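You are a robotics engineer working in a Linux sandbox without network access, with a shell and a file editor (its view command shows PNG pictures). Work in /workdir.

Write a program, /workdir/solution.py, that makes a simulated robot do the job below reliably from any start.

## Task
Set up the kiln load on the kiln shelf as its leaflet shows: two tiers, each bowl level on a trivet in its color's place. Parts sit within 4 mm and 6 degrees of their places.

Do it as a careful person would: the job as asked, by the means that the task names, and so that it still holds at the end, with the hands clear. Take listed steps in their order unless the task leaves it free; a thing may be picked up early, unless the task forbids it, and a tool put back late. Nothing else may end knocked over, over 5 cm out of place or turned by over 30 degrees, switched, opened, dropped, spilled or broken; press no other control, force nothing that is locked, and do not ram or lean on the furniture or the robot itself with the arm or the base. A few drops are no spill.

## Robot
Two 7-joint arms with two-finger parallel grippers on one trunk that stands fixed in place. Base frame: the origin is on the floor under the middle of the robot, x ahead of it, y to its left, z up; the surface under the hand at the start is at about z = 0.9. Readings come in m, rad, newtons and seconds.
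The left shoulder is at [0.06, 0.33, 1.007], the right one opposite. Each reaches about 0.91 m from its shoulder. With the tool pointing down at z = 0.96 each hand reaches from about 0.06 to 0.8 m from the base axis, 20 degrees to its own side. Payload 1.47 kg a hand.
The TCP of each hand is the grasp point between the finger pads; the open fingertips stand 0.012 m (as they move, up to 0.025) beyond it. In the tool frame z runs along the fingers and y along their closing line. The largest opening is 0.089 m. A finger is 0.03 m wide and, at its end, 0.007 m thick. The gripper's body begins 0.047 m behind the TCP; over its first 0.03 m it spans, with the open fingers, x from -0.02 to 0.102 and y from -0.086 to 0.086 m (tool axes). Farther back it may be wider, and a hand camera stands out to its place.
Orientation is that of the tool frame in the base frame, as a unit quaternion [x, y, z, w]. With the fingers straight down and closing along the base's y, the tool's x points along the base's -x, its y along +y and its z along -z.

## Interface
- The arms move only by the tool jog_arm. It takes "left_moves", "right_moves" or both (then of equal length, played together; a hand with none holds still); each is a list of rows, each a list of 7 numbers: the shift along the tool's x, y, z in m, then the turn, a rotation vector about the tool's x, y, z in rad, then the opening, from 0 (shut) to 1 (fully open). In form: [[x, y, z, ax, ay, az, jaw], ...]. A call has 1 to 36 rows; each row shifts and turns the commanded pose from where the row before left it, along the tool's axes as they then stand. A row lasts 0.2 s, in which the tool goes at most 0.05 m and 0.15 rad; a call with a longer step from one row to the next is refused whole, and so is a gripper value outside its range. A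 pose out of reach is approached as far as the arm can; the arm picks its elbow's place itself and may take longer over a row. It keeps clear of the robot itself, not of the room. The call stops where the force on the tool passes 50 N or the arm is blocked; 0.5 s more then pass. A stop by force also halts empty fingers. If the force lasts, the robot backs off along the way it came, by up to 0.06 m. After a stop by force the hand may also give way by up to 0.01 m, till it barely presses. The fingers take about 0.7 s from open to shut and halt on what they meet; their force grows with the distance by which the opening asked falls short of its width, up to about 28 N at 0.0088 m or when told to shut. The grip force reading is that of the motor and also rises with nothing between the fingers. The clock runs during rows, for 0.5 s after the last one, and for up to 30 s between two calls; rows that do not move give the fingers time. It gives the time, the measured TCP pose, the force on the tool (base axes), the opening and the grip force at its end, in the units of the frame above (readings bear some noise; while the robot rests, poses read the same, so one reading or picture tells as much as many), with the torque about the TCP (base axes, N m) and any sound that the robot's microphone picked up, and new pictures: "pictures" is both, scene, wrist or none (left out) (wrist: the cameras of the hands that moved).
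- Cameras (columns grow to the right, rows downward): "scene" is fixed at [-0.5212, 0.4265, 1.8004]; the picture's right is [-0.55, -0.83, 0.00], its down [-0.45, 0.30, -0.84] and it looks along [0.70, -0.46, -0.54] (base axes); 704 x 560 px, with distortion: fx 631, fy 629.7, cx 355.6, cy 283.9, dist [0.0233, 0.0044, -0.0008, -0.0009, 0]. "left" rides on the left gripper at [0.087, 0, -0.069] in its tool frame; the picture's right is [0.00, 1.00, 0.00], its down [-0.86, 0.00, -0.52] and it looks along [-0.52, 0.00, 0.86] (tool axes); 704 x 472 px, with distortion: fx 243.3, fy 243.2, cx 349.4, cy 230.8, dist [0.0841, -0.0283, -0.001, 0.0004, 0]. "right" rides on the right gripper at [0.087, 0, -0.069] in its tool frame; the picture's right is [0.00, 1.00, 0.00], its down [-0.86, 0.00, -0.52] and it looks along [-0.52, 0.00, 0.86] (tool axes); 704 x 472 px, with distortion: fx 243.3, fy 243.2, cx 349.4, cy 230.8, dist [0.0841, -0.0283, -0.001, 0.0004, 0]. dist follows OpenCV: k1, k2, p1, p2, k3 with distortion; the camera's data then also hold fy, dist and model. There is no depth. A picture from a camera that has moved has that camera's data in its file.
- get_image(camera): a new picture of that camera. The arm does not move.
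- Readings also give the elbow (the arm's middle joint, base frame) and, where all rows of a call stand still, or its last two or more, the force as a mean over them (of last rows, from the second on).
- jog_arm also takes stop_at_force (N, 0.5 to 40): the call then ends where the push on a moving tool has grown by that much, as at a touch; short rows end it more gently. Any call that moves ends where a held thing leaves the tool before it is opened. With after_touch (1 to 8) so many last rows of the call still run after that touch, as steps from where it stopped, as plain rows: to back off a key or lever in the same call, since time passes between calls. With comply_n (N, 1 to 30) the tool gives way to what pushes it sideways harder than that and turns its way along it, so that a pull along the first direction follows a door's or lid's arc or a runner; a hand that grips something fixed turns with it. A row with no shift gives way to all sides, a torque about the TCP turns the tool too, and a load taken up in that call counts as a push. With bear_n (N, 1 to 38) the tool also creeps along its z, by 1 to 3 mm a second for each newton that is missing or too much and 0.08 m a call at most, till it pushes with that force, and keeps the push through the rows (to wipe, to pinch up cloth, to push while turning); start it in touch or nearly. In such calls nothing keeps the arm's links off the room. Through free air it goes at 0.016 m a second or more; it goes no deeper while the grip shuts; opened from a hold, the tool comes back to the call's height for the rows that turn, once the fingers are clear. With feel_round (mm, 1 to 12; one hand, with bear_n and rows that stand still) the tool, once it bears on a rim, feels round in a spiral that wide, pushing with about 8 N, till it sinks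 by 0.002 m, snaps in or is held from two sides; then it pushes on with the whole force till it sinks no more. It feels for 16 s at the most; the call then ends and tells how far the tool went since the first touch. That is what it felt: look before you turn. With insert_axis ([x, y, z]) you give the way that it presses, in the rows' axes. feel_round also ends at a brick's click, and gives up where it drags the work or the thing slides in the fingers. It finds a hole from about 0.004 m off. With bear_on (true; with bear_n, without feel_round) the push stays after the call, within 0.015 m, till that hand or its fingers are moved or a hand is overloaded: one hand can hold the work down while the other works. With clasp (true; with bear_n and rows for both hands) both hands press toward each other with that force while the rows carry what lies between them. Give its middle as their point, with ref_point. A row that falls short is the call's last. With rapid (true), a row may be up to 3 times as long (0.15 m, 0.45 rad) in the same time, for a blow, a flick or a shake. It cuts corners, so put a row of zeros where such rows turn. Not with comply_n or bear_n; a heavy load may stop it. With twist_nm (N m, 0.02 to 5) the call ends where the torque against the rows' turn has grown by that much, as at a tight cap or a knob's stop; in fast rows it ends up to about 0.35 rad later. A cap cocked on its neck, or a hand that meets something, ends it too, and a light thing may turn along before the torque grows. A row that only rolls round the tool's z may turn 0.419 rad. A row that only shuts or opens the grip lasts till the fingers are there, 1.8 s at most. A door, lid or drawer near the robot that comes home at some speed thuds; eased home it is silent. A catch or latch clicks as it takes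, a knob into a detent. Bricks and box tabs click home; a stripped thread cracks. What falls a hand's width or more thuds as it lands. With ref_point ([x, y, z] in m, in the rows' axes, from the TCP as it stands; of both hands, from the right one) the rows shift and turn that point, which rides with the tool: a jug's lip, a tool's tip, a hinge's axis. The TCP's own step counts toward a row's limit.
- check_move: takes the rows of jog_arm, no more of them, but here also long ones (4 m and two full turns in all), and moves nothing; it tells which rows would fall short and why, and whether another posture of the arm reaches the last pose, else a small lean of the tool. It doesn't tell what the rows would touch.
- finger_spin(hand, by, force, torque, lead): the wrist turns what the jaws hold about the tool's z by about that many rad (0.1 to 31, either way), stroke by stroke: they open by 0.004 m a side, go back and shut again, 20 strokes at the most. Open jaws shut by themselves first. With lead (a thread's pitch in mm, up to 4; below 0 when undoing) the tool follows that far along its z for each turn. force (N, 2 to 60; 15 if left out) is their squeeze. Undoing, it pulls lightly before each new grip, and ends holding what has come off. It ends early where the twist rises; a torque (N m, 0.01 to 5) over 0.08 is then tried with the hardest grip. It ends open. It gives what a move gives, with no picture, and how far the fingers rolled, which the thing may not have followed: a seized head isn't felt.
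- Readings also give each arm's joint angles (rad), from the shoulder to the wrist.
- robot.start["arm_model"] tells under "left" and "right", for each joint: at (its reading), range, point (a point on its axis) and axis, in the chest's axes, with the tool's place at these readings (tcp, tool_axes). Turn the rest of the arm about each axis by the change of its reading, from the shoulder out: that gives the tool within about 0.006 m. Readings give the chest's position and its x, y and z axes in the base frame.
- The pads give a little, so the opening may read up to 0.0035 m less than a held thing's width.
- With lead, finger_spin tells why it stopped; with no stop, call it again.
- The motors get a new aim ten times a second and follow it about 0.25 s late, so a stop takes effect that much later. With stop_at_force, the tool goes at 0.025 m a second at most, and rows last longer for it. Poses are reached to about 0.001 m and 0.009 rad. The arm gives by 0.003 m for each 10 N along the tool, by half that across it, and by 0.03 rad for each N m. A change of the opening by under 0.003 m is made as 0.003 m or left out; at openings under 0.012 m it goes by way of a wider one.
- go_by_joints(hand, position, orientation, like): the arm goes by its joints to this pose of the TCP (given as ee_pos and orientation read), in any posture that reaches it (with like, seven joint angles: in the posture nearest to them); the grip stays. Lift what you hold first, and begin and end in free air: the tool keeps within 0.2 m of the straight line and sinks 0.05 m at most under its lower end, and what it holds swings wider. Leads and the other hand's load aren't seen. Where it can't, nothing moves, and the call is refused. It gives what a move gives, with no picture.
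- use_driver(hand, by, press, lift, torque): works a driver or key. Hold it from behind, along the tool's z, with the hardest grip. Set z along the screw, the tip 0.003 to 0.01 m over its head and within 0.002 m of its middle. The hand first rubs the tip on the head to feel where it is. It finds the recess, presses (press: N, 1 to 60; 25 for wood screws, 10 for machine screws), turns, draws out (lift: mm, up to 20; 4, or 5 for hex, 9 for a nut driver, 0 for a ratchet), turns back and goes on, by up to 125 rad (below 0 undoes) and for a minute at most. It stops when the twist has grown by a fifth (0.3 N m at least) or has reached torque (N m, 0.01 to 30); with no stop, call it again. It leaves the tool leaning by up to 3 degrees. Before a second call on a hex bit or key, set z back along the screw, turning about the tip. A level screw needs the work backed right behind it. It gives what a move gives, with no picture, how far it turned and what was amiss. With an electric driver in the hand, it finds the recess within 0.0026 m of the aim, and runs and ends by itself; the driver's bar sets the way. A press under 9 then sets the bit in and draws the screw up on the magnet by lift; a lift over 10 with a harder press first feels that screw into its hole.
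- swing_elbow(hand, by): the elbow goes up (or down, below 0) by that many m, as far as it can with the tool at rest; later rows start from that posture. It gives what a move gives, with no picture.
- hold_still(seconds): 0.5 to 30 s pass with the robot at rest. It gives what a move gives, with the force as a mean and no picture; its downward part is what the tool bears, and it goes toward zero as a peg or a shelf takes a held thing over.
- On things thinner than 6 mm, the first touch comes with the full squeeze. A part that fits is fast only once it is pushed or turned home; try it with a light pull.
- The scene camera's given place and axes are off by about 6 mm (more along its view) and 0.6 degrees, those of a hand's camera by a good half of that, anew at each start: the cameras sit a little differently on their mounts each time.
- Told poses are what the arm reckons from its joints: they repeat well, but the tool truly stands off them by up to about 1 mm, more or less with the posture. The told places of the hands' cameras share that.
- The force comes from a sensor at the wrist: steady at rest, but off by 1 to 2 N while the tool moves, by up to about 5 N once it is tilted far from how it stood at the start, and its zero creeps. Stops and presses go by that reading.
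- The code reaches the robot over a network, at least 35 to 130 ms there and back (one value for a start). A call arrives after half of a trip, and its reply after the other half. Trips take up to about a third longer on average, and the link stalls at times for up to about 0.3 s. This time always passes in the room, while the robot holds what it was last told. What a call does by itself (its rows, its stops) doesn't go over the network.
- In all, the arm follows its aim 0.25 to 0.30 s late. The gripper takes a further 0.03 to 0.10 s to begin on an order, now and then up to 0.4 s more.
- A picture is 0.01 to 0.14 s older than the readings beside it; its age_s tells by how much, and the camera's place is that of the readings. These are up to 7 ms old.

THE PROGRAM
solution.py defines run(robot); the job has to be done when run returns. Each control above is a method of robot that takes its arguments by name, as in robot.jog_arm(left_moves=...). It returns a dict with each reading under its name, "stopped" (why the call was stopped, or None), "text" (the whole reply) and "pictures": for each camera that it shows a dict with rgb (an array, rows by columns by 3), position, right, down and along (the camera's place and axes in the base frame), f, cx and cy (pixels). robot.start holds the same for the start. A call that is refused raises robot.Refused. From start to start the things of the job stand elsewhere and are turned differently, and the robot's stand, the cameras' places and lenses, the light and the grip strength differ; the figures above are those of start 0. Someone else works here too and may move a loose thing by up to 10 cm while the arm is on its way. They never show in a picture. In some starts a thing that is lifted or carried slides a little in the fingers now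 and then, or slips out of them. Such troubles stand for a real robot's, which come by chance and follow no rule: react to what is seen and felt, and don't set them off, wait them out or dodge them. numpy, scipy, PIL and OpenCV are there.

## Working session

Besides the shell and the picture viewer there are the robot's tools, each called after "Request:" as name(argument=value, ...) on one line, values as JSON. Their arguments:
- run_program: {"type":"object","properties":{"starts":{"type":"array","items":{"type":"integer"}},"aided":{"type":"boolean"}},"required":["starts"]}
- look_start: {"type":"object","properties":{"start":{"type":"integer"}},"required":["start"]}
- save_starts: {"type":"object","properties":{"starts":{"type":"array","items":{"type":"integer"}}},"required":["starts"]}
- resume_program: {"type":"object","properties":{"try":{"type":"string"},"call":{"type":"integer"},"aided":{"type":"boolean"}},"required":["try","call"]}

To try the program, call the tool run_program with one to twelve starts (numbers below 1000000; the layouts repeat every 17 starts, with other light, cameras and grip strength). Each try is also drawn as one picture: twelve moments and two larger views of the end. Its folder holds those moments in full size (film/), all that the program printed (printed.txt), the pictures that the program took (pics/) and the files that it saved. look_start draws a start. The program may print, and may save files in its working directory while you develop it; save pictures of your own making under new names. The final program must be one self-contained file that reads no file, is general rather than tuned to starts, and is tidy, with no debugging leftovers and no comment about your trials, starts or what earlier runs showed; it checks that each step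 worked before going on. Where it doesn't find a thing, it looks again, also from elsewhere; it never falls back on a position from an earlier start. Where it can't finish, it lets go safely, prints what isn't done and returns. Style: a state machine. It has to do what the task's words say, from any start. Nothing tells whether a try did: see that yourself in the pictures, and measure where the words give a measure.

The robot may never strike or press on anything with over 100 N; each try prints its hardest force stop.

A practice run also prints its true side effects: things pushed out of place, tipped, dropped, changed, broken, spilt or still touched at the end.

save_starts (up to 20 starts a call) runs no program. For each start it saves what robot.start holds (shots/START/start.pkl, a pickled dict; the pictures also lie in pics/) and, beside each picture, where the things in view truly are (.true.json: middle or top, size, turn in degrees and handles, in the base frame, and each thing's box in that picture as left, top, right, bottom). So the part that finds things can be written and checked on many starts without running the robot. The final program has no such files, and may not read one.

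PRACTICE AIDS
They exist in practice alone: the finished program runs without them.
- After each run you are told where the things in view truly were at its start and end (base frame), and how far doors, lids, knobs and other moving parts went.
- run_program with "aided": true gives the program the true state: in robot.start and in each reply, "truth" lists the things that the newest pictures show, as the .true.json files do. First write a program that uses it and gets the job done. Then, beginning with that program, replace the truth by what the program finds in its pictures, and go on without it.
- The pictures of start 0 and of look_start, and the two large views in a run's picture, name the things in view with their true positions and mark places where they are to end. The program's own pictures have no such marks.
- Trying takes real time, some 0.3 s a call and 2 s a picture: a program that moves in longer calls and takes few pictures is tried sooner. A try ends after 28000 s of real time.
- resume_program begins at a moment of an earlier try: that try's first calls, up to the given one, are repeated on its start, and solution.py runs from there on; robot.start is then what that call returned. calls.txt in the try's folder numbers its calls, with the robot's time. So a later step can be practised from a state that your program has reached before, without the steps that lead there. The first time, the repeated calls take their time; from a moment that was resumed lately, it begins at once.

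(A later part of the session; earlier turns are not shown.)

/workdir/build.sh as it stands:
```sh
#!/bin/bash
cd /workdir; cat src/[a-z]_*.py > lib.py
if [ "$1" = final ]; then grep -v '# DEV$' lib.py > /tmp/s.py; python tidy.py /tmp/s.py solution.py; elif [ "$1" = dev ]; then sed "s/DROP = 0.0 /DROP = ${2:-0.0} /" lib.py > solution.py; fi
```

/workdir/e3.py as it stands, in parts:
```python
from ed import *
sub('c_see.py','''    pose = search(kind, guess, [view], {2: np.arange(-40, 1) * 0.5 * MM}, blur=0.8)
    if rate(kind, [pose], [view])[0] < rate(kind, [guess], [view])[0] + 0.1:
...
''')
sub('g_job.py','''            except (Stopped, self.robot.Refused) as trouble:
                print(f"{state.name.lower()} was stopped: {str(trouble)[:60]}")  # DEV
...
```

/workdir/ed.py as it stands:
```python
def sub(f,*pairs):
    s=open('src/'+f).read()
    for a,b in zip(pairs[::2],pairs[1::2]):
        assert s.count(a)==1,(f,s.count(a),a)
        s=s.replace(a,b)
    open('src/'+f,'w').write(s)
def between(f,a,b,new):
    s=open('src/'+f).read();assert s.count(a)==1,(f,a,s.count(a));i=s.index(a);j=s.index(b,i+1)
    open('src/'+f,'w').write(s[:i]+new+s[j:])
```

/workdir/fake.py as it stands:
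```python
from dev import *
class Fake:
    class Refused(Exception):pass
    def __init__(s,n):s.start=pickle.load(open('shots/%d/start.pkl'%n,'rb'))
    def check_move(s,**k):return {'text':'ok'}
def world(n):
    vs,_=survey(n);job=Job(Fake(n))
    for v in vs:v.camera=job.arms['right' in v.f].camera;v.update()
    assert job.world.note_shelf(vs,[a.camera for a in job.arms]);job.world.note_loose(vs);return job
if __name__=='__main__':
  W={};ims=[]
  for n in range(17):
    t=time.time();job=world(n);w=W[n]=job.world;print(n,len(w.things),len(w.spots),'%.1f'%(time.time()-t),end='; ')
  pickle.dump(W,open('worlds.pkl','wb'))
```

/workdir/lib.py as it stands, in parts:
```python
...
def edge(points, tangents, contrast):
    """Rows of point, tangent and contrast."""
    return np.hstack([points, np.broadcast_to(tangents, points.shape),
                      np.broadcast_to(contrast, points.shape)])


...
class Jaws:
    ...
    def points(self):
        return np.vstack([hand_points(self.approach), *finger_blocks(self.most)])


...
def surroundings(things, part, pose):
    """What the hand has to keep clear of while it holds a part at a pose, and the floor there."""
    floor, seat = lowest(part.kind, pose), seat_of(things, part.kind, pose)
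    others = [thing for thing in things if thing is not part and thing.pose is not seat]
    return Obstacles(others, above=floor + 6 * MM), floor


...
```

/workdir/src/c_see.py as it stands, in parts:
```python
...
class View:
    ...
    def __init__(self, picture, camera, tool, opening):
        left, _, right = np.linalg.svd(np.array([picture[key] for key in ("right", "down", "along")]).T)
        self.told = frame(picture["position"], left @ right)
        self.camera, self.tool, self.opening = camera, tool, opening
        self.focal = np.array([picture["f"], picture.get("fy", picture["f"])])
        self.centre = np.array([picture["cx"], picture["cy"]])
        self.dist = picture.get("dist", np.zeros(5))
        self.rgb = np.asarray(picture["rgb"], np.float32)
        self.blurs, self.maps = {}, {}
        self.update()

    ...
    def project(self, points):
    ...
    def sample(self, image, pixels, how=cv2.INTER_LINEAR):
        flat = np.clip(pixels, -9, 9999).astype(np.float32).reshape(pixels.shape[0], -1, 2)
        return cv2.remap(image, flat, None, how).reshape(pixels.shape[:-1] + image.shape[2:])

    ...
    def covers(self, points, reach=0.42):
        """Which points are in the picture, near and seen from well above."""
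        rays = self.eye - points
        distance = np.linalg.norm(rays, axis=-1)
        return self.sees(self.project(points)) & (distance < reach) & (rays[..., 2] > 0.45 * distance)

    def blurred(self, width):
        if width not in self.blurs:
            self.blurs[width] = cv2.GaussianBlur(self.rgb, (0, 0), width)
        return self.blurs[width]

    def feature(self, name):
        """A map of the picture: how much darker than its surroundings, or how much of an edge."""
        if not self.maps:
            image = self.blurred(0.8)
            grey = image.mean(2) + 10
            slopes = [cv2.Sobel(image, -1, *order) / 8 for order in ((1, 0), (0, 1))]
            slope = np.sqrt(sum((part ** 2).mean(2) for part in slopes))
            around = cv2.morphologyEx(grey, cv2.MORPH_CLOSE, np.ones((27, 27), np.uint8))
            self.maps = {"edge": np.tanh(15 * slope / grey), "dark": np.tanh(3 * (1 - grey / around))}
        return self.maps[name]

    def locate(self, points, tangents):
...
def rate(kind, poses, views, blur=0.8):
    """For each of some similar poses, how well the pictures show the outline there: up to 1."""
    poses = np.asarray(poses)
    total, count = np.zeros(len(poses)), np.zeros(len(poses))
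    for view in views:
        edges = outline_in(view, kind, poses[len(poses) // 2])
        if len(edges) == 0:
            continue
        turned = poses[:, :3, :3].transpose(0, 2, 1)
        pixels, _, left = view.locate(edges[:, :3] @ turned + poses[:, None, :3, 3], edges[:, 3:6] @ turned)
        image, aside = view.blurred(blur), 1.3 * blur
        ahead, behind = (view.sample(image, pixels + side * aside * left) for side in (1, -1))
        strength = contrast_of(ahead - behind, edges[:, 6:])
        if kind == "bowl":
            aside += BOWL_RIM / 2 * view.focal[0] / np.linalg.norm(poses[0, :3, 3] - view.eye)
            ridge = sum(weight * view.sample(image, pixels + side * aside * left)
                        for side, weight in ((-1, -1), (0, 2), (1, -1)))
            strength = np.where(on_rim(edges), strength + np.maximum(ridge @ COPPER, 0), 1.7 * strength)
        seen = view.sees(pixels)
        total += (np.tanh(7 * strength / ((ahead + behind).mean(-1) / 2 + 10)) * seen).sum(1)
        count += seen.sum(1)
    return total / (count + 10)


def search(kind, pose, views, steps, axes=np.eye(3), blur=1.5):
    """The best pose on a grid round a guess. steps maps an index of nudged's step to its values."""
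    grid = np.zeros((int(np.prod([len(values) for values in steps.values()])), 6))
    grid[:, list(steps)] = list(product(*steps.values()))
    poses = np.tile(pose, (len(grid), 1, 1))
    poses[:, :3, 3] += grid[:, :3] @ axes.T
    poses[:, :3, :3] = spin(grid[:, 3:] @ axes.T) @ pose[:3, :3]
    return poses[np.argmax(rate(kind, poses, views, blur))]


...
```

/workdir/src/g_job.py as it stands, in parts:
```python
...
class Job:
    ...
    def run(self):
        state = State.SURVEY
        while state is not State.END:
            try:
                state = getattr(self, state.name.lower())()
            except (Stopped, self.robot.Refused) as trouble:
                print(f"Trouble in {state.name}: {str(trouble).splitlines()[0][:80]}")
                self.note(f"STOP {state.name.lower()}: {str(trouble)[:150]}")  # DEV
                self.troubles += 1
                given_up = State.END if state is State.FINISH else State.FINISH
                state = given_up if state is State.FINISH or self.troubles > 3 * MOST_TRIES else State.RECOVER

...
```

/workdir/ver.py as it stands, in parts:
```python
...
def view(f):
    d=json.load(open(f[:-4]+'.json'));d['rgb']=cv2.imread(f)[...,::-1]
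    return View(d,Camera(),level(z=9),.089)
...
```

View /workdir/v.png

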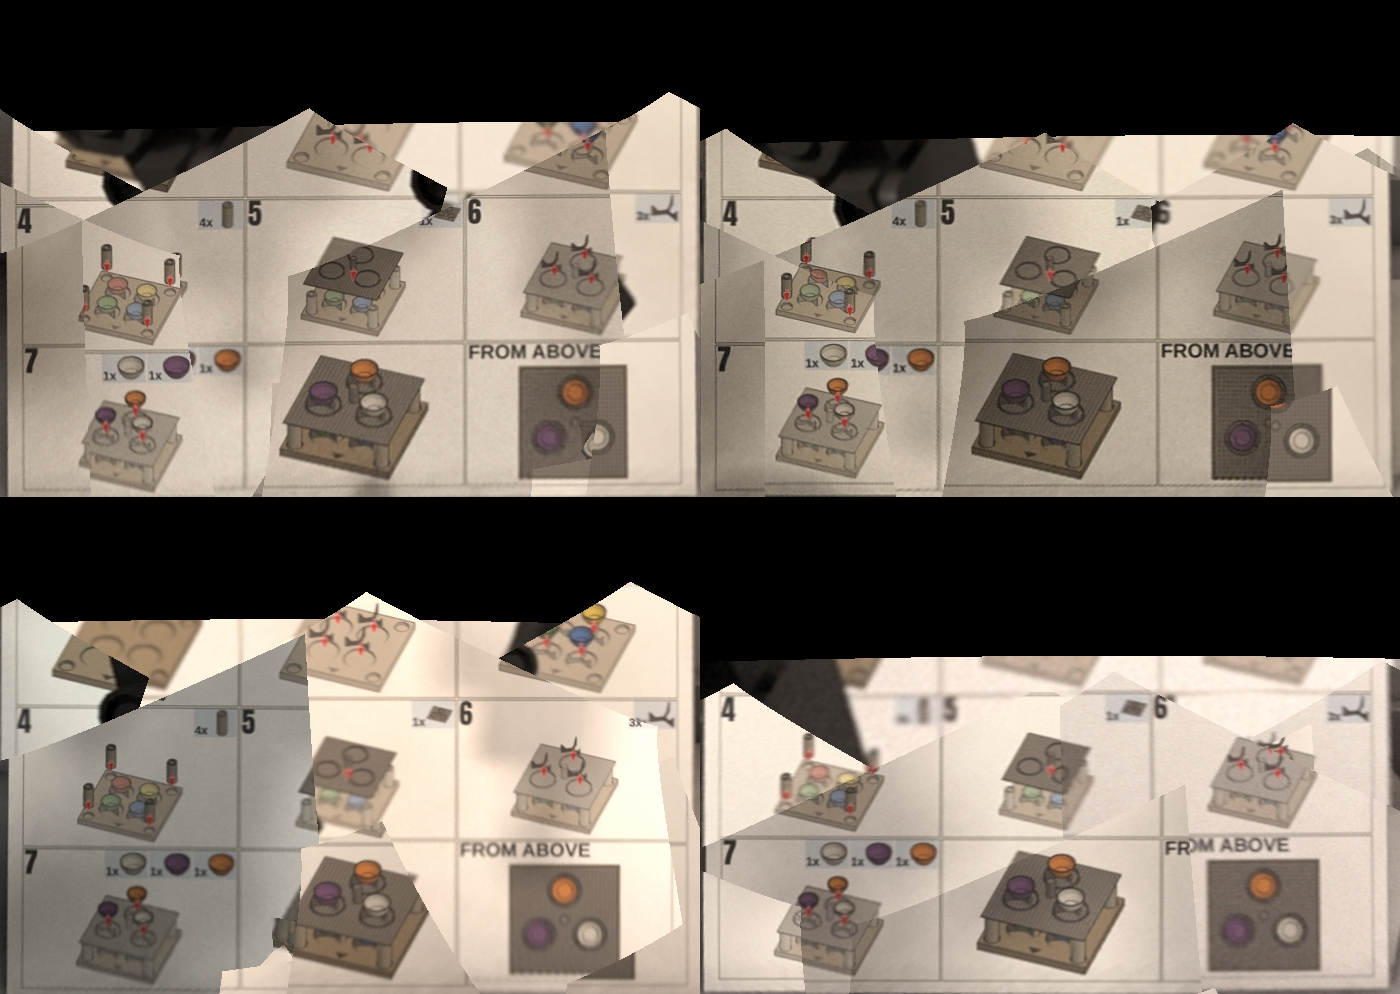

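```bash
cd /workdir && python - <<'E'
from ed import *
sub('g_job.py','''print(f"Trouble in {state.name}: {str(trouble).splitlines()[0][:80]}")''','''print(f"Trouble in {state.name}: {str(trouble).split(';')[0]}")''')
E
./build.sh final; cp solution.py final_candidate.py; python -c "
import solution
print([ (s,s%17) for s in (20406,22107,23808,25509,27210,28911,30612,32313,34014,35715,37416,39100,40801,42502,44203,45904,47605)])"; sed -n '/^class Job/,/^    def way/p' solution.py
```

```text
used once: ['carry', 'check', 'choose', 'finish', 'recover', 'set_down', 'survey']
1953 lines
[(20406, 6), (22107, 7), (23808, 8), (25509, 9), (27210, 10), (28911, 11), (30612, 12), (32313, 13), (34014, 14), (35715, 15), (37416, 16), (39100, 0), (40801, 1), (42502, 2), (44203, 3), (45904, 4), (47605, 5)]
class Job:
    def __init__(self, robot):
        self.robot = robot
        self.arms = [Arm(robot, "left"), Arm(robot, "right")]
        self.world = World()
        self.tries = dict.fromkeys(PLAN, 0)
        self.task = None        # the transfer under way
        self.held = None        # the part's pose in the tool frame, while it is held
        self.spot = None        # where to inspect
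        self.inspected = False  # whether the load was inspected since a part was last set down
        self.leads = []         # the spots still to inspect for a lost thing
        self.ruled_out = []     # the spots that were inspected for it in vain
        self.troubles = self.searches = 0

    def run(self):
        state = State.SURVEY
        while state is not State.END:
            try:
                state = getattr(self, state.name.lower())()
            except (Stopped, self.robot.Refused) as trouble:
                print(f"Trouble in {state.name}: {str(trouble).split(';')[0]}")
                self.troubles += 1
                given_up = State.END if state is State.FINISH else State.FINISH
                state = given_up if state is State.FINISH or self.troubles > 3 * MOST_TRIES else State.RECOVER

    # -- moving and looking ----------------------------------------------------------------------

    def way(self, arm, start, end, opening, part=None, held=None):
```

Request:
run_program(starts=[20406,22107,23808,25509,27210,28911,30612,32313,34014])

```text
start 20406: the program ran to its end; ended at 708 s after 464 calls; force stops 0; side effects: none; picture: runs/022_start20406/film.png
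truly, at the start (base frame, m): kiln shelf middle [0.346, -0.164, 0.907], turned 2.0 degrees; kiln post middle [0.546, -0.042, 0.927], turned -7.0 degrees; kiln post middle [0.421, -0.012, 0.927], turned -10.0 degrees; kiln post middle [0.58, -0.095, 0.927], turned -178.0 degrees; kiln post middle [0.557, -0.166, 0.927], turned 94.0 degrees; steel deck middle [0.64, -0.371, 0.92], turned -2.0 degrees; wing trivet middle [0.259, -0.029, 0.91], turned -101.0 degrees; red enamel bowl middle [0.648, -0.534, 0.91], turned -19.0 degrees; wing trivet middle [0.353, 0.014, 0.91], turned 42.0 degrees; yellow enamel bowl middle [0.485, -0.307, 0.91], turned -161.0 degrees; wing trivet middle [0.479, -0.001, 0.91], turned 158.0 degrees; green enamel bowl middle [0.428, -0.554, 0.91], turned 97.0 degrees; wing trivet middle [0.516, 0.128, 0.91], turned -58.0 degrees; blue enamel bowl middle [0.612, -0.615, 0.91], turned 57.0 degrees; wing trivet middle [0.293, 0.235, 0.91], turned 29.0 degrees; orange enamel bowl middle [0.472, -0.451, 0.91], turned -114.0 degrees
truly, at the end (base frame, m): kiln shelf middle [0.346, -0.164, 0.907], turned 2.0 degrees; kiln post middle [0.272, -0.095, 0.936], turned 10.0 degrees; kiln post middle [0.42, -0.233, 0.936], turned -38.0 degrees; kiln post middle [0.277, -0.239, 0.936], turned -177.0 degrees; steel deck middle [0.345, -0.163, 0.975], turned 3.0 degrees; red enamel bowl middle [0.312, -0.132, 0.929], turned 28.0 degrees; wing trivet middle [0.38, -0.19, 0.921], turned 3.0 degrees; yellow enamel bowl middle [0.377, -0.129, 0.929], turned -129.0 degrees; wing trivet middle [0.339, -0.118, 0.975], turned 123.0 degrees; green enamel bowl middle [0.314, -0.198, 0.929], turned 160.0 degrees; wing trivet middle [0.394, -0.189, 0.975],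 turned -117.0 degrees; blue enamel bowl middle [0.38, -0.196, 0.929], turned 105.0 degrees; orange enamel bowl middle [0.344, -0.116, 0.983], turned -67.0 degrees; wing trivet middle [0.305, -0.183, 0.975], turned 3.0 degrees; purple enamel bowl middle [0.305, -0.188, 0.983], turned -41.0 degrees; wing trivet middle [0.31, -0.201, 0.921], turned 122.0 degrees
Trouble in CARRY: stopped in row 4 (right hand): the held thing left the tool
Trouble in CARRY: stopped in row 5 (right hand): the held thing left the tool
The kiln load is set up.

start 22107: the program did not end by itself; ended at 76 s after 66 calls; force stops 0; side effects: none; picture: runs/022_start22107/film.png
truly, at the start (base frame, m): kiln shelf middle [0.515, -0.195, 0.907], turned -90.0 degrees; kiln post middle [0.646, -0.05, 0.927], turned -128.0 degrees; kiln post middle [0.636, 0.047, 0.927], turned 14.0 degrees; kiln post middle [0.66, -0.224, 0.927], turned 133.0 degrees; kiln post middle [0.498, -0.026, 0.927], turned 28.0 degrees; steel deck middle [0.597, -0.393, 0.92], turned -90.0 degrees; wing trivet middle [0.586, -0.014, 0.91], turned 10.0 degrees; red enamel bowl middle [0.54, -0.567, 0.91], turned -38.0 degrees; wing trivet middle [0.465, 0.198, 0.91], turned 23.0 degrees; yellow enamel bowl middle [0.739, -0.348, 0.91], turned -85.0 degrees; wing trivet middle [0.374, -0.222, 0.91], turned -174.0 degrees; green enamel bowl middle [0.732, -0.518, 0.91], turned 27.0 degrees; wing trivet middle [0.435, -0.05, 0.91], turned -107.0 degrees; blue enamel bowl middle [0.634, -0.66, 0.91], turned 175.0 degrees; wing trivet middle [0.412, 0.035, 0.91], turned -77.0 degrees; orange enamel bowl middle [0.528, -0.642, 0.91], turned 155.0 degrees
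truly, at the end (base frame, m): kiln shelf middle [0.515, -0.195, 0.907], turned -90.0 degrees; kiln post middle [0.646, -0.05, 0.927], turned -128.0 degrees; kiln post middle [0.636, 0.047, 0.927], turned 14.0 degrees; kiln post middle [0.66, -0.224, 0.927], turned 133.0 degrees; kiln post middle [0.498, -0.026, 0.927], turned 28.0 degrees; steel deck middle [0.597, -0.393, 0.92], turned -90.0 degrees; wing trivet middle [0.586, -0.014, 0.91], turned 10.0 degrees; red enamel bowl middle [0.54, -0.567, 0.91], turned -38.0 degrees; wing trivet middle [0.465, 0.198, 0.91], turned 23.0 degrees; yellow enamel bowl middle [0.739, -0.348, 0.91], turned -85.0 degrees; wing trivet middle [0.374, -0.222, 0.91], turned -174.0 degrees; green enamel bowl middle [0.732, -0.518, 0.91], turned 27.0 degrees; wing trivet middle [0.435, -0.05, 0.91], turned -107.0 degrees; blue enamel bowl middle [0.634, -0.66, 0.91], turned 175.0 degrees; wing trivet middle [0.412, 0.035, 0.91], turned -77.0 degrees; orange enamel bowl middle [0.528, -0.642, 0.91], turned 155.0 degrees

start 23808: the program ran to its end; ended at 715 s after 477 calls; force stops 0; side effects: none; picture: runs/022_start23808/film.png
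truly, at the start (base frame, m): kiln shelf middle [0.415, 0.005, 0.907], turned -90.0 degrees; kiln post middle [0.436, 0.178, 0.927], turned -172.0 degrees; kiln post middle [0.287, -0.098, 0.927], turned -122.0 degrees; kiln post middle [0.581, 0.05, 0.927], turned -62.0 degrees; kiln post middle [0.593, -0.055, 0.927], turned -122.0 degrees; steel deck middle [0.5, -0.21, 0.92], turned -90.0 degrees; wing trivet middle [0.266, 0.02, 0.91], turned 77.0 degrees; red enamel bowl middle [0.524, -0.467, 0.91], turned 160.0 degrees; wing trivet middle [0.377, 0.182, 0.91], turned 89.0 degrees; yellow enamel bowl middle [0.601, -0.423, 0.91], turned -40.0 degrees; wing trivet middle [0.559, 0.119, 0.91], turned -104.0 degrees; green enamel bowl middle [0.421, -0.363, 0.91], turned -81.0 degrees; wing trivet middle [0.514, 0.236, 0.91], turned -156.0 degrees; blue enamel bowl middle [0.523, -0.368, 0.91], turned -32.0 degrees; wing trivet middle [0.311, 0.434, 0.91], turned -84.0 degrees; orange enamel bowl middle [0.622, -0.52, 0.91], turned 107.0 degrees
truly, at the end (base frame, m): kiln shelf middle [0.415, 0.005, 0.907], turned -90.0 degrees; kiln post middle [0.343, 0.077, 0.936], turned -172.0 degrees; kiln post middle [0.486, 0.076, 0.936], turned -120.0 degrees; kiln post middle [0.487, -0.066, 0.936], turned -122.0 degrees; steel deck middle [0.415, 0.005, 0.975], turned -90.0 degrees; wing trivet middle [0.444, -0.022, 0.921], turned 29.0 degrees; yellow enamel bowl middle [0.447, -0.029, 0.929], turned 20.0 degrees; wing trivet middle [0.388, -0.028, 0.921], turned -90.0 degrees; wing trivet middle [0.388, -0.041, 0.975], turned 150.0 degrees; blue enamel bowl middle [0.381, -0.028, 0.929], turned 13.0 degrees; wing trivet middle [0.469, 0.004, 0.975], turned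 -90.0 degrees; orange enamel bowl middle [0.462, 0.004, 0.983], turned -179.0 degrees; purple enamel bowl middle [0.391, 0.045, 0.983], turned -41.0 degrees; wing trivet middle [0.388, 0.051, 0.975], turned 31.0 degrees; white enamel bowl middle [0.391, -0.036, 0.983], turned -39.0 degrees; settling jar lid middle [0.421, 0.294, 1.02], turned -89.0 degrees
Trouble in INSPECT: stopped in row 13 (left hand): the arm was blocked (forearm on something outside)
The kiln load is set up.

start 25509: the program ran to its end; ended at 610 s after 392 calls; force stops 0; side effects: none; picture: runs/022_start25509/film.png
truly, at the start (base frame, m): kiln shelf middle [0.427, -0.14, 0.907], turned -90.0 degrees; kiln post middle [0.539, 0.071, 0.927], turned -168.0 degrees; kiln post middle [0.553, -0.13, 0.927], turned -139.0 degrees; kiln post middle [0.572, -0.086, 0.927], turned 74.0 degrees; kiln post middle [0.595, -0.228, 0.927], turned 86.0 degrees; steel deck middle [0.496, -0.361, 0.92], turned -90.0 degrees; wing trivet middle [0.273, 0.183, 0.91], turned 113.0 degrees; red enamel bowl middle [0.51, -0.607, 0.91], turned -87.0 degrees; wing trivet middle [0.277, 0.036, 0.91], turned 62.0 degrees; yellow enamel bowl middle [0.641, -0.331, 0.91], turned 83.0 degrees; wing trivet middle [0.481, 0.021, 0.91], turned -26.0 degrees; green enamel bowl middle [0.505, -0.527, 0.91], turned 165.0 degrees; wing trivet middle [0.565, 0.0, 0.91], turned 55.0 degrees; blue enamel bowl middle [0.583, -0.581, 0.91], turned 85.0 degrees; wing trivet middle [0.535, 0.193, 0.91], turned 29.0 degrees; orange enamel bowl middle [0.645, -0.654, 0.91], turned -100.0 degrees
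truly, at the end (base frame, m): kiln shelf middle [0.427, -0.14, 0.907], turned -90.0 degrees; kiln post middle [0.499, -0.212, 0.936], turned 162.0 degrees; kiln post middle [0.356, -0.213, 0.936], turned -139.0 degrees; kiln post middle [0.356, -0.068, 0.936], turned 89.0 degrees; steel deck middle [0.426, -0.14, 0.975], turned -90.0 degrees; wing trivet middle [0.392, -0.168, 0.921], turned 30.0 degrees; yellow enamel bowl middle [0.46, -0.174, 0.929], turned 143.0 degrees; wing trivet middle [0.481, -0.14, 0.975], turned -90.0 degrees; blue enamel bowl middle [0.395, -0.173, 0.929], turned 130.0 degrees; wing trivet middle [0.4, -0.094, 0.975], turned 31.0 degrees; orange enamel bowl middle [0.474, -0.14, 0.983], turned -25.0 degrees; wing trivet middle [0.458, -0.168, 0.921], turned 30.0 degrees; purple enamel bowl middle [0.402, -0.099, 0.983], turned 65.0 degrees; wing trivet middle [0.4, -0.177, 0.975], turned 30.0 degrees; white enamel bowl middle [0.403, -0.181, 0.983], turned -94.0 degrees; firing fork middle [0.32, -0.535, 0.911], turned -86.0 degrees
The kiln load is set up.

start 27210: the program ran to its end; ended at 653 s after 402 calls; force stops 0; side effects: none; picture: runs/022_start27210/film.png
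truly, at the start (base frame, m): kiln shelf middle [0.543, -0.062, 0.907], turned 180.0 degrees; kiln post middle [0.541, 0.083, 0.927], turned 143.0 degrees; kiln post middle [0.449, 0.068, 0.927], turned 68.0 degrees; kiln post middle [0.677, 0.012, 0.927], turned -36.0 degrees; kiln post middle [0.663, 0.138, 0.927], turned 5.0 degrees; steel deck middle [0.604, -0.258, 0.92], turned -90.0 degrees; wing trivet middle [0.645, 0.197, 0.91], turned -96.0 degrees; red enamel bowl middle [0.698, -0.396, 0.91], turned -152.0 degrees; wing trivet middle [0.528, 0.14, 0.91], turned 77.0 degrees; yellow enamel bowl middle [0.75, -0.243, 0.91], turned 61.0 degrees; wing trivet middle [0.458, 0.125, 0.91], turned 83.0 degrees; green enamel bowl middle [0.727, -0.541, 0.91], turned -102.0 degrees; wing trivet middle [0.609, 0.112, 0.91], turned -10.0 degrees; blue enamel bowl middle [0.613, -0.49, 0.91], turned 160.0 degrees; wing trivet middle [0.39, 0.009, 0.91], turned -69.0 degrees; orange enamel bowl middle [0.376, -0.116, 0.91], turned 96.0 degrees
truly, at the end (base frame, m): kiln shelf middle [0.543, -0.062, 0.907], turned 180.0 degrees; kiln post middle [0.471, -0.133, 0.936], turned 128.0 degrees; kiln post middle [0.472, 0.01, 0.936], turned -52.0 degrees; steel deck middle [0.543, -0.062, 0.975], turned 180.0 degrees; wing trivet middle [0.496, -0.035, 0.975], turned 60.0 degrees; wing trivet middle [0.537, -0.107, 0.975], turned 60.0 degrees; wing trivet middle [0.59, -0.036, 0.975], turned -59.0 degrees; white enamel bowl middle [0.503, -0.039, 0.983], turned -75.0 degrees; firing fork middle [0.42, -0.435, 0.911], turned -86.0 degrees; settling jar lid middle [0.52, 0.25, 1.02], turned -90.0 degrees; settling jar middle [0.52, 0.25, 0.962], turned -90.0 degrees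; firebrick scrap middle [0.62, -0.592, 0.902], turned -70.0 degrees; trivet middle [0.477, -0.84, 0.959], turned -90.0 degrees; firing rack middle [0.47, -0.84, 0.942], turned -90.0 degrees; firebrick middle [0.47, -0.84, 0.916], turned -90.0 degrees
The kiln load is set up.

start 28911: the program ran to its end; ended at 682 s after 393 calls; force stops 0; side effects: none; picture: runs/022_start28911/film.png
truly, at the start (base frame, m): kiln shelf middle [0.454, -0.194, 0.907], turned -89.0 degrees; kiln post middle [0.406, -0.049, 0.927], turned -136.0 degrees; kiln post middle [0.579, 0.013, 0.927], turned -162.0 degrees; kiln post middle [0.494, -0.563, 0.927], turned 168.0 degrees; kiln post middle [0.633, -0.275, 0.927], turned 170.0 degrees; steel deck middle [0.559, -0.417, 0.92], turned -84.0 degrees; wing trivet middle [0.31, -0.02, 0.91], turned -88.0 degrees; red enamel bowl middle [0.698, -0.514, 0.91], turned 161.0 degrees; wing trivet middle [0.37, 0.04, 0.91], turned 98.0 degrees; yellow enamel bowl middle [0.7, -0.425, 0.91], turned -83.0 degrees; wing trivet middle [0.633, -0.081, 0.91], turned -156.0 degrees; green enamel bowl middle [0.574, -0.58, 0.91], turned -178.0 degrees; wing trivet middle [0.564, 0.161, 0.91], turned -166.0 degrees; blue enamel bowl middle [0.578, -0.648, 0.91], turned 63.0 degrees; wing trivet middle [0.385, 0.191, 0.91], turned 11.0 degrees; orange enamel bowl middle [0.495, -0.722, 0.91], turned -180.0 degrees
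truly, at the end (base frame, m): kiln shelf middle [0.454, -0.194, 0.907], turned -89.0 degrees; kiln post middle [0.525, -0.122, 0.936], turned -149.0 degrees; kiln post middle [0.381, -0.123, 0.936], turned -161.0 degrees; kiln post middle [0.383, -0.267, 0.936], turned -162.0 degrees; kiln post middle [0.526, -0.266, 0.936], turned 171.0 degrees; steel deck middle [0.454, -0.195, 0.975], turned -89.0 degrees; wing trivet middle [0.426, -0.148, 0.975], turned 31.0 degrees; yellow enamel bowl middle [0.488, -0.226, 0.929], turned -112.0 degrees; wing trivet middle [0.428, -0.232, 0.975], turned 31.0 degrees; blue enamel bowl middle [0.422, -0.227, 0.929], turned 108.0 degrees; wing trivet middle [0.419, -0.222, 0.921], turned 31.0 degrees; orange enamel bowl middle [0.503, -0.193, 0.983], turned -119.0 degrees; wing trivet middle [0.5, -0.19, 0.975], turned 31.0 degrees; purple enamel bowl middle [0.43, -0.154, 0.983], turned 67.0 degrees; white enamel bowl middle [0.43, -0.236, 0.983], turned -9.0 degrees; firing fork middle [0.37, -0.585, 0.911], turned -86.0 degrees
The kiln load is set up.

start 30612: the program ran to its end; ended at 744 s after 429 calls; force stops 0; side effects: none; picture: runs/022_start30612/film.png
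truly, at the start (base frame, m): kiln shelf middle [0.515, -0.145, 0.907], turned -90.0 degrees; kiln post middle [0.442, 0.033, 0.927], turned -92.0 degrees; kiln post middle [0.687, 0.142, 0.927], turned 61.0 degrees; kiln post middle [0.669, -0.121, 0.927], turned 28.0 degrees; kiln post middle [0.686, 0.024, 0.927], turned -76.0 degrees; steel deck middle [0.585, -0.387, 0.92], turned -91.0 degrees; wing trivet middle [0.361, 0.0, 0.91], turned 58.0 degrees; red enamel bowl middle [0.526, -0.658, 0.91], turned -72.0 degrees; wing trivet middle [0.403, 0.113, 0.91], turned -155.0 degrees; yellow enamel bowl middle [0.668, -0.241, 0.91], turned 10.0 degrees; wing trivet middle [0.581, 0.261, 0.91], turned 52.0 degrees; green enamel bowl middle [0.372, -0.231, 0.91], turned -158.0 degrees; wing trivet middle [0.658, -0.05, 0.91], turned -124.0 degrees; blue enamel bowl middle [0.738, -0.615, 0.91], turned 138.0 degrees; wing trivet middle [0.508, -0.005, 0.91], turned -128.0 degrees; orange enamel bowl middle [0.601, -0.545, 0.91], turned 166.0 degrees
truly, at the end (base frame, m): kiln shelf middle [0.515, -0.145, 0.907], turned -90.0 degrees; kiln post middle [0.587, -0.073, 0.936], turned -107.0 degrees; kiln post middle [0.443, -0.073, 0.936], turned 30.0 degrees; kiln post middle [0.586, -0.217, 0.936], turned 28.0 degrees; kiln post middle [0.443, -0.216, 0.936], turned -91.0 degrees; steel deck middle [0.514, -0.144, 0.975], turned -90.0 degrees; yellow enamel bowl middle [0.547, -0.178, 0.929], turned 44.0 degrees; wing trivet middle [0.487, -0.181, 0.975], turned 30.0 degrees; blue enamel bowl middle [0.483, -0.178, 0.929], turned 76.0 degrees; wing trivet middle [0.568, -0.144, 0.975], turned -89.0 degrees; orange enamel bowl middle [0.562, -0.144, 0.983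], turned -114.0 degrees; wing trivet middle [0.554, -0.177, 0.921], turned -90.0 degrees; purple enamel bowl middle [0.491, -0.104, 0.983], turned 123.0 degrees; wing trivet middle [0.488, -0.097, 0.975], turned 30.0 degrees; white enamel bowl middle [0.492, -0.186, 0.983], turned 41.0 degrees; firing fork middle [0.42, -0.535, 0.911], turned -86.0 degrees
Trouble in CARRY: stopped in row 10 (right hand): the held thing left the tool
The kiln load is set up.

start 32313: the program ran to its end; ended at 687 s after 407 calls; force stops 0; side effects: none; picture: runs/022_start32313/film.png
truly, at the start (base frame, m): kiln shelf middle [0.419, -0.1, 0.907], turned 173.0 degrees; kiln post middle [0.595, -0.05, 0.927], turned -57.0 degrees; kiln post middle [0.645, 0.139, 0.927], turned -55.0 degrees; kiln post middle [0.582, -0.171, 0.927], turned -141.0 degrees; kiln post middle [0.692, -0.247, 0.927], turned 150.0 degrees; steel deck middle [0.55, -0.31, 0.92], turned -90.0 degrees; wing trivet middle [0.587, 0.22, 0.91], turned -139.0 degrees; red enamel bowl middle [0.599, -0.56, 0.91], turned -30.0 degrees; wing trivet middle [0.419, 0.089, 0.91], turned 21.0 degrees; yellow enamel bowl middle [0.639, -0.458, 0.91], turned 59.0 degrees; wing trivet middle [0.485, 0.038, 0.91], turned -89.0 degrees; green enamel bowl middle [0.463, -0.479, 0.91], turned -74.0 degrees; wing trivet middle [0.565, 0.016, 0.91], turned -30.0 degrees; blue enamel bowl middle [0.69, -0.557, 0.91], turned 74.0 degrees; wing trivet middle [0.322, 0.129, 0.91], turned 4.0 degrees; orange enamel bowl middle [0.539, -0.446, 0.91], turned 56.0 degrees
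truly, at the end (base frame, m): kiln shelf middle [0.419, -0.1, 0.907], turned 173.0 degrees; steel deck middle [0.42, -0.1, 0.975], turned 173.0 degrees; wing trivet middle [0.413, -0.154, 0.975], turned 173.0 degrees; orange enamel bowl middle [0.413, -0.147, 0.983], turned 95.0 degrees; wing trivet middle [0.387, -0.069, 0.975], turned -67.0 degrees; purple enamel bowl middle [0.464, -0.081, 0.983], turned 112.0 degrees; wing trivet middle [0.469, -0.081, 0.975], turned -67.0 degrees; white enamel bowl middle [0.382, -0.071, 0.983], turned 158.0 degrees; firing fork middle [0.37, -0.485, 0.911], turned -86.0 degrees; settling jar lid middle [0.47, 0.2, 1.02], turned -90.0 degrees; firebrick scrap middle [0.57, -0.642, 0.902], turned -70.0 degrees; settling jar middle [0.47, 0.2, 0.962], turned -90.0 degrees; trivet middle [0.427, -0.89, 0.959], turned -90.0 degrees; firing rack middle [0.42, -0.89, 0.942], turned -90.0 degrees; firebrick middle [0.42, -0.89, 0.916], turned -90.0 degrees
The kiln load is set up.

start 34014: the program ran to its end; ended at 746 s after 435 calls; force stops 0; side effects: none; picture: runs/022_start34014/film.png
truly, at the start (base frame, m): kiln shelf middle [0.442, -0.081, 0.907], turned -91.0 degrees; kiln post middle [0.306, 0.033, 0.927], turned 74.0 degrees; kiln post middle [0.282, -0.143, 0.927], turned -58.0 degrees; kiln post middle [0.311, 0.095, 0.927], turned 114.0 degrees; kiln post middle [0.52, 0.081, 0.927], turned -73.0 degrees; steel deck middle [0.492, -0.298, 0.92], turned -86.0 degrees; wing trivet middle [0.282, -0.07, 0.91], turned 38.0 degrees; red enamel bowl middle [0.644, -0.321, 0.91], turned 166.0 degrees; wing trivet middle [0.276, 0.159, 0.91], turned -164.0 degrees; yellow enamel bowl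 middle [0.632, -0.458, 0.91], turned -119.0 degrees; wing trivet middle [0.393, 0.081, 0.91], turned -28.0 degrees; green enamel bowl middle [0.613, -0.576, 0.91], turned 87.0 degrees; wing trivet middle [0.58, 0.159, 0.91], turned -179.0 degrees; blue enamel bowl middle [0.443, -0.599, 0.91], turned 45.0 degrees; wing trivet middle [0.441, 0.294, 0.91], turned -117.0 degrees; orange enamel bowl middle [0.489, -0.442, 0.91], turned -27.0 degrees
truly, at the end (base frame, m): kiln shelf middle [0.442, -0.081, 0.907], turned -91.0 degrees; kiln post middle [0.371, -0.009, 0.936], turned 58.0 degrees; kiln post middle [0.513, -0.154, 0.936], turned -74.0 degrees; kiln post middle [0.514, -0.01, 0.936], turned 82.0 degrees; kiln post middle [0.37, -0.152, 0.936], turned -89.0 degrees; steel deck middle [0.443, -0.081, 0.975], turned -91.0 degrees; wing trivet middle [0.471, -0.109, 0.921], turned 29.0 degrees; yellow enamel bowl middle [0.475, -0.113, 0.929], turned -59.0 degrees; wing trivet middle [0.416, -0.048, 0.921], turned -91.0 degrees; green enamel bowl middle [0.41, -0.047, 0.929], turned 163.0 degrees; wing trivet middle [0.407, -0.119, 0.921], turned 149.0 degrees; blue enamel bowl middle [0.409, -0.114, 0.929], turned 104.0 degrees; wing trivet middle [0.416, -0.127, 0.975], turned 149.0 degrees; orange enamel bowl middle [0.49, -0.082, 0.983], turned 30.0 degrees; wing trivet middle [0.488, -0.076, 0.975], turned 29.0 degrees; purple enamel bowl middle [0.419, -0.041, 0.983], turned -14.0 degrees
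The kiln load is set up.
```

```bash
cd /workdir; ls -la runs/022_start22107 runs/022_start22107/pics | head -30; cat runs/022_start22107/printed.txt; tail -5 runs/022_start22107/calls.txt; free -m; nproc; cmp solution.py final_candidate.py; cat runs/022_start23808/printed.txt
```

```text
runs/022_start22107:
total 1284
drwxr-xr-x  4 agent agent    4096 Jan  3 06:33 .
drwxr-xr-x 86 agent agent    4096 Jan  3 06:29 ..
-rw-r--r--  1 agent agent    1288 Jan  1  1970 calls.txt
drwxr-xr-x  2 agent agent    4096 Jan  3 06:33 film
-rw-r--r--  1 agent agent 1197233 Jan  1  1970 film.png
drwxr-xr-x  2 agent agent    4096 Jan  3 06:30 pics
-rw-r--r--  1 agent agent       0 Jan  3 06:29 printed.txt
-rw-r--r--  1 agent agent   92067 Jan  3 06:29 solution.py

runs/022_start22107/pics:
total 10040
drwxr-xr-x 2 agent agent   4096 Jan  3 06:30 .
drwxr-xr-x 4 agent agent   4096 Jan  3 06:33 ..
-rw-r--r-- 1 agent agent    275 Jan  1  1970 000_left.json
-rw-r--r-- 1 agent agent 402904 Jan  1  1970 000_left.png
-rw-r--r-- 1 agent agent    272 Jan  1  1970 000_right.json
-rw-r--r-- 1 agent agent 429195 Jan  1  1970 000_right.png
-rw-r--r-- 1 agent agent    277 Jan  1  1970 000_scene.json
-rw-r--r-- 1 agent agent 615930 Jan  1  1970 000_scene.png
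-rw-r--r-- 1 agent agent    274 Jan  1  1970 006_left.json
-rw-r--r-- 1 agent agent 367239 Jan  1  1970 006_left.png
-rw-r--r-- 1 agent agent    274 Jan  1  1970 010_left.json
-rw-r--r-- 1 agent agent 365703 Jan  1  1970 010_left.png
-rw-r--r-- 1 agent agent    274 Jan  1  1970 013_left.json
-rw-r--r-- 1 agent agent 379605 Jan  1  1970 013_left.png
-rw-r--r-- 1 agent agent    275 Jan  1  1970 017_left.json
-rw-r--r-- 1 agent agent 403304 Jan  1  1970 017_left.png
-rw-r--r-- 1 agent agent    277 Jan  1  1970 020_left.json
62 73.3 s jog_arm
63 73.3 s get_image
64 73.4 s check_move
65 75.8 s jog_arm
66 75.9 s get_image
               total        used        free      shared  buff/cache   available
Mem:            3984         308        3752          13          96        3676
Swap:              0           0           0
2
Trouble in INSPECT: stopped in row 13 (left hand): the arm was blocked (forearm on something outside)
The kiln load is set up.
```

View /workdir/runs/022_start23808/film.png

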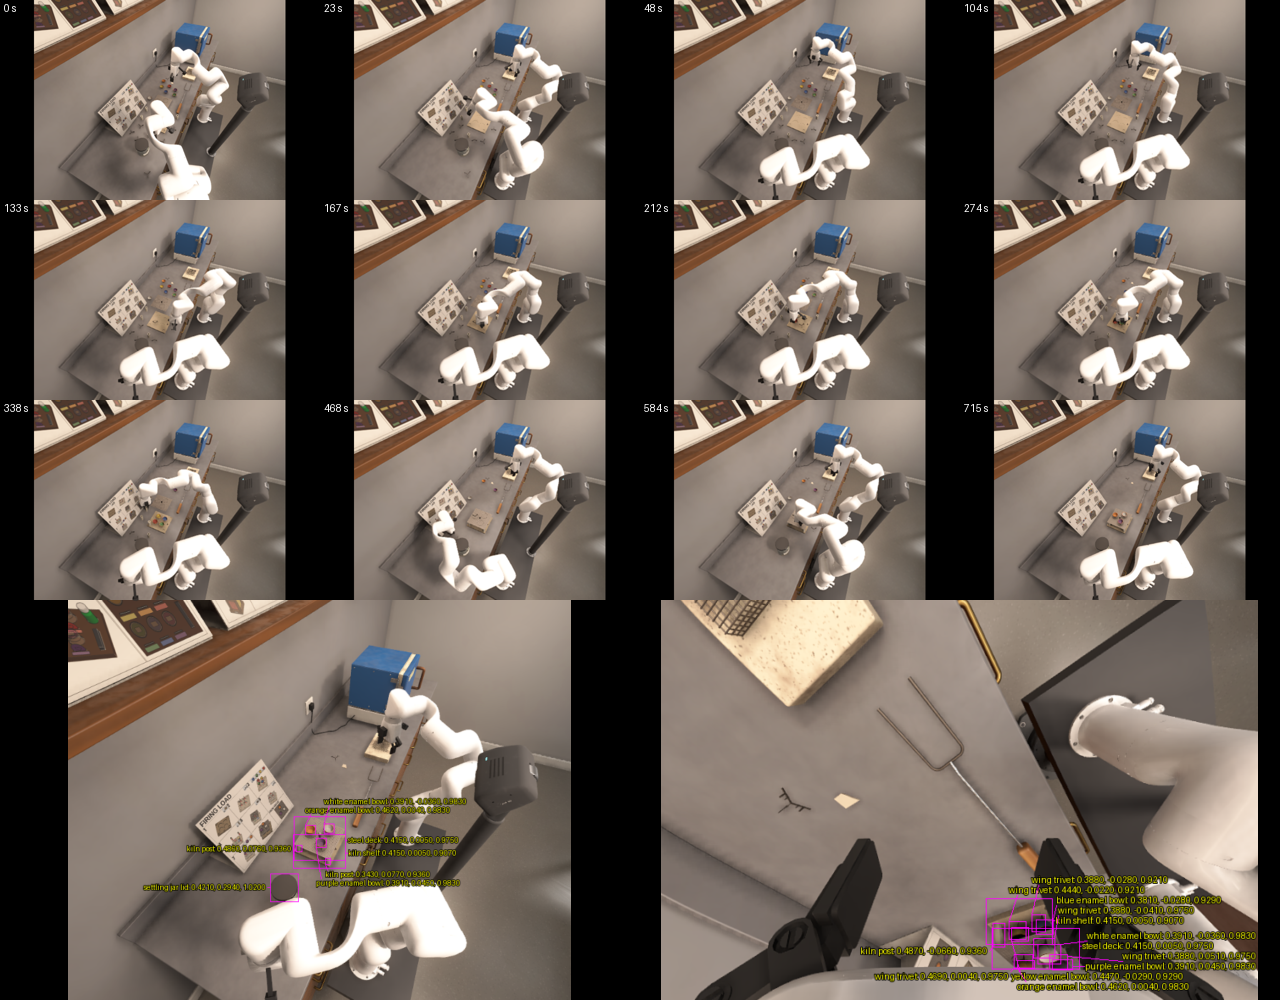

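```bash
cd /workdir && for r in runs/02[0-2]_start*; do echo $r $(sed -n '66p;67p' $r/calls.txt | awk '{printf "%s ", $2}') $(stat -c %y $r/solution.py | cut -c12-19) $(stat -c %y $r/film | cut -c12-19); done; cat t11.py | head -40; sed -n 1,30p dev.py
```

```text
runs/020_start10204 75.8 85.2 05:49:56 05:59:10
runs/020_start11905 76.9 86.6 05:49:56 06:04:55
runs/020_start3400 78.2 88.0 05:49:56 06:00:44
runs/020_start5101 74.3 83.7 05:50:08 05:59:54
runs/020_start6802 77.4 86.9 05:50:10 05:59:56
runs/020_start8503 81.3 81.5 05:49:56 06:00:00
runs/021_start1 80.0 89.9 06:13:08 06:24:06
runs/021_start4 74.0 85.5 06:13:08 06:23:57
runs/021_start5 77.0 87.9 06:13:09 06:24:31
runs/021_start6 74.9 85.0 06:13:08 06:24:57
runs/022_start20406 76.6 105.4 06:29:21 06:43:37
runs/022_start22107 75.9 06:29:23 06:33:05
runs/022_start23808 77.2 104.1 06:29:23 06:43:59
runs/022_start25509 77.6 87.5 06:29:00 06:41:43
runs/022_start27210 78.6 108.7 06:29:23 06:42:25
runs/022_start28911 79.2 89.1 06:29:00 06:43:11
runs/022_start30612 79.4 89.1 06:28:59 06:44:11
runs/022_start32313 75.4 85.3 06:29:00 06:43:24
runs/022_start34014 80.4 80.8 06:29:37 06:44:41
from fake import *
from collections import Counter
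W=pickle.load(open('worlds.pkl','rb'))
def mk(n):
    job=Job(Fake(n));job.world=pickle.loads(pickle.dumps(W[n]));job.note=lambda *a:None
    for a in job.arms:a.aim=job.parking(a,0);a.parked=True
    job.park=lambda a:(setattr(a,'aim',job.parking(a,0)),setattr(a,'parked',True))
    return job
pitch = lambda T: np.arcsin((T[:3, 2] @ [np.cos(tool_yaw(T)), np.sin(tool_yaw(T)), 0]))
def step(job):
    job.inspected=True;s=job.choose()
    if s is not State.APPROACH:return None
    t=job.task;t.part.pose=t.goal;t.part.place=t.place
    if t.part.kind=='bowl' and 1<tilt(t.goal)<2:t.part.pose=level(*t.part.middle[:2],TABLE)
    job.make_room(t.arm);t.arm.parked=False;t.arm.aim=raised(t.goal@t.grip,HOVER)
    return '%s%s%s%.1f(%.2f %.2f)'%('' if t.place else 'ASIDE%.0f>%.0f'%(np.degrees(tilt(t.source)),np.degrees(tilt(t.goal))),t.part.kind[0],t.arm.side[0].upper(),t.cost,pitch(t.source@t.grip),pitch(t.goal@t.grip))
if __name__=='__main__':
  for n in map(int,sys.argv[1:]) if sys.argv[1:] else range(17):
    job=mk(n);t0=time.time();out=[]
    while job.world.open_places():
        r=step(job);out.append(r or 'FAIL '+job.world.open_places()[0].name)
        if not r:break
    print(n,' '.join(out).replace('(0.00 0.00)','').replace('(-0.00 -0.00)',''),'%.0fs'%(time.time()-t0))
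import json,glob,time,sys,os,pickle
from lib import *
np.set_printoptions(precision=4,suppress=True,linewidth=200)
MT={'left':[.085,-.0008,-.069],'right':[.0867,-.0007,-.0692]}
def load(f,mounts,opening=.089):
    c=json.load(open(f[:-4]+'.json'));c['rgb']=cv2.imread(f)[...,::-1];h='left' if 'left' in f else 'right'
    R=np.array([c['right'],c['down'],c['along']]).T;u,_,v=np.linalg.svd(R)
    m=frame(MT[h],np.array([[0,1,0],[-.8555,0,-.5178],[-.5178,0,.8555]]).T)
    v=View(c,mounts[h=="right"],frame(c['position'],u@v)@inverse(m),opening);v.f=f;return v
def survey(n):
    d='runs/%s_start%d/pics/'%('008' if n<9 else '009',n);mounts=[Camera(),Camera()]
    return [load(f,mounts) for f in sorted(glob.glob(d+'*t.png')) if '/000' not in f],mounts
def truth(n):
    T={}
    for f in glob.glob('shots/%d/pics/*.true.json'%n):
        for t in json.load(open(f))['things']:T[(t['name'],tuple(t['centre']))]=t
    out=[]
    for t in T.values():
        k=t['name'].split()[-1];y=np.radians(t['yaw']+90);c=np.array(t['centre'])
        if k=='trivet':c[:2]-=.0063*np.array([np.cos(y),np.sin(y)])
        out.append((k,t['name'].split()[0],level(c[0],c[1],.9,y)))
    return out
def draw(v,items,scale=1):
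    im=cv2.resize(np.uint8(v.rgb[...,::-1]),None,fx=scale,fy=scale,interpolation=cv2.INTER_CUBIC)
    for k,T in items:
        e=outline_in(v,k,T);p=v.project(apply(T,e[:,:3]))
        if len(p):
          for q,s in zip(p,v.sees(p)):
            if abs(q).max()<3000:cv2.circle(im,tuple(np.int32(((q+.5)*scale-.5)*16)),10,(0,255,0) if s else (0,0,255),-1,16,4)
    return im
```

```bash
cd /workdir && awk '$2>425 && $2<520' runs/022_start23808/calls.txt | awk '{printf "%s:%s:%s ", $1,$2,$4}'; ls runs/022_start23808/film
```

```text
289:425.5:jog_arm 290:428.2:jog_arm 291:429.4:jog_arm 292:430.7:jog_arm 293:430.8:get_image 294:436.3:jog_arm 295:436.3:check_move 296:439.7:jog_arm 297:439.7:get_image 298:440.7:jog_arm 299:442.5:jog_arm 300:443.9:jog_arm 301:443.9:get_image 302:449.6:jog_arm 303:449.6:get_image 304:450.6:jog_arm 305:451.5:jog_arm 306:453.5:jog_arm 307:456.6:jog_arm 308:457.7:jog_arm 309:459.1:jog_arm 310:459.1:get_image 311:459.3:check_move 312:464.9:jog_arm 313:464.9:get_image 314:465.9:jog_arm 315:467.7:jog_arm 316:469.1:jog_arm 317:469.1:get_image 318:472.9:jog_arm 319:473.0:get_image 320:474.0:jog_arm 321:474.9:jog_arm 322:477.1:jog_arm 323:479.7:jog_arm 324:480.8:jog_arm 325:482.2:jog_arm 326:482.2:get_image 327:482.4:check_move 328:485.5:jog_arm 329:485.6:get_image 330:486.6:jog_arm 331:488.3:jog_arm 332:489.5:jog_arm 333:489.6:get_image 334:493.8:jog_arm 335:493.8:get_image 336:494.8:jog_arm 337:495.8:jog_arm 338:497.9:jog_arm 339:500.6:jog_arm 340:501.8:jog_arm 341:503.1:jog_arm 342:503.2:get_image 343:503.3:check_move 344:508.5:jog_arm 345:508.5:get_image 346:508.6:check_move 347:512.2:jog_arm 348:512.2:get_image 349:512.3:check_move 350:515.9:jog_arm 351:515.9:get_image 352:516.0:check_move 353:519.6:jog_arm 354:519.6:get_image 00_0s.png
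01_23s.png
02_48s.png
03_104s.png
04_133s.png
05_167s.png
06_212s.png
07_274s.png
08_338s.png
09_468s.png
10_584s.png
11_715s.png
```

```bash
cd /workdir && python - <<'E'
from ed import *
sub('c_see.py',
'''        self.rgb = np.asarray(picture["rgb"], np.float32)
        self.blurs, self.maps = {}, {}
''','''        self.rgb = np.ascontiguousarray(picture["rgb"], np.uint8)
''',
'''    def blurred(self, width):
        if width not in self.blurs:
            self.blurs[width] = cv2.GaussianBlur(self.rgb, (0, 0), width)
        return self.blurs[width]

    def feature(self, name):
        """A map of the picture: how much darker than its surroundings, or how much of an edge."""
        if not self.maps:
            image = self.blurred(0.8)
            grey = image.mean(2) + 10
            slopes = [cv2.Sobel(image, -1, *order) / 8 for order in ((1, 0), (0, 1))]
            slope = np.sqrt(sum((part ** 2).mean(2) for part in slopes))
            around = cv2.morphologyEx(grey, cv2.MORPH_CLOSE, np.ones((27, 27), np.uint8))
            self.maps = {"edge": np.tanh(15 * slope / grey), "dark": np.tanh(3 * (1 - grey / around))}
        return self.maps[name]
''','''    @lru_cache(maxsize=16)
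    def blurred(self, width):
        return cv2.GaussianBlur(np.float32(self.rgb), (0, 0), width)

    @cached_property
    def features(self):
        """Maps of the picture, from 0 to 255: how much of an edge, and how much darker than its surroundings."""
        image = self.blurred(0.8)
        grey = image.mean(2) + 10
        slopes = [cv2.Sobel(image, -1, *order) / 8 for order in ((1, 0), (0, 1))]
        slope = np.sqrt(sum((part ** 2).mean(2) for part in slopes))
        around = cv2.morphologyEx(grey, cv2.MORPH_CLOSE, np.ones((27, 27), np.uint8))
        maps = {"edge": 15 * slope / grey, "dark": 3 * (1 - grey / around)}
        return {name: cv2.convertScaleAbs(np.tanh(values), alpha=255) for name, values in maps.items()}
''',
'''    return poses[np.argmax(rate(kind, poses, views, blur))]
''','''    batches = np.array_split(poses, 1 + len(poses) // 1000)
    return poses[np.argmax(np.concatenate([rate(kind, batch, views, blur) for batch in batches]))]
''',
'''    for view in views:
        if view.covers(points[::8, ::8]).any():
            covered = view.covers(points)
            total += covered * view.sample(view.feature(feature), view.project(points))
            count += covered
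    return total / (count + 0.5), count
''','''    for view, first in product(views, range(0, len(points), 64)):
        strip = slice(first, first + 64)
        if view.covers(points[strip][::8, ::8]).any():
            covered = view.covers(points[strip])
            total[strip] += covered * view.sample(view.features[feature], view.project(points[strip]))
            count[strip] += covered
    return total / 255 / (count + 0.5), count
''')
E
./build.sh; python t45.py 022_start22107; grep -n "\.feature(\|\.blurs\|\.maps" src/*.py
```

```text
import 79
views 110
True 241
22 things 280 MB 8.4 s
```

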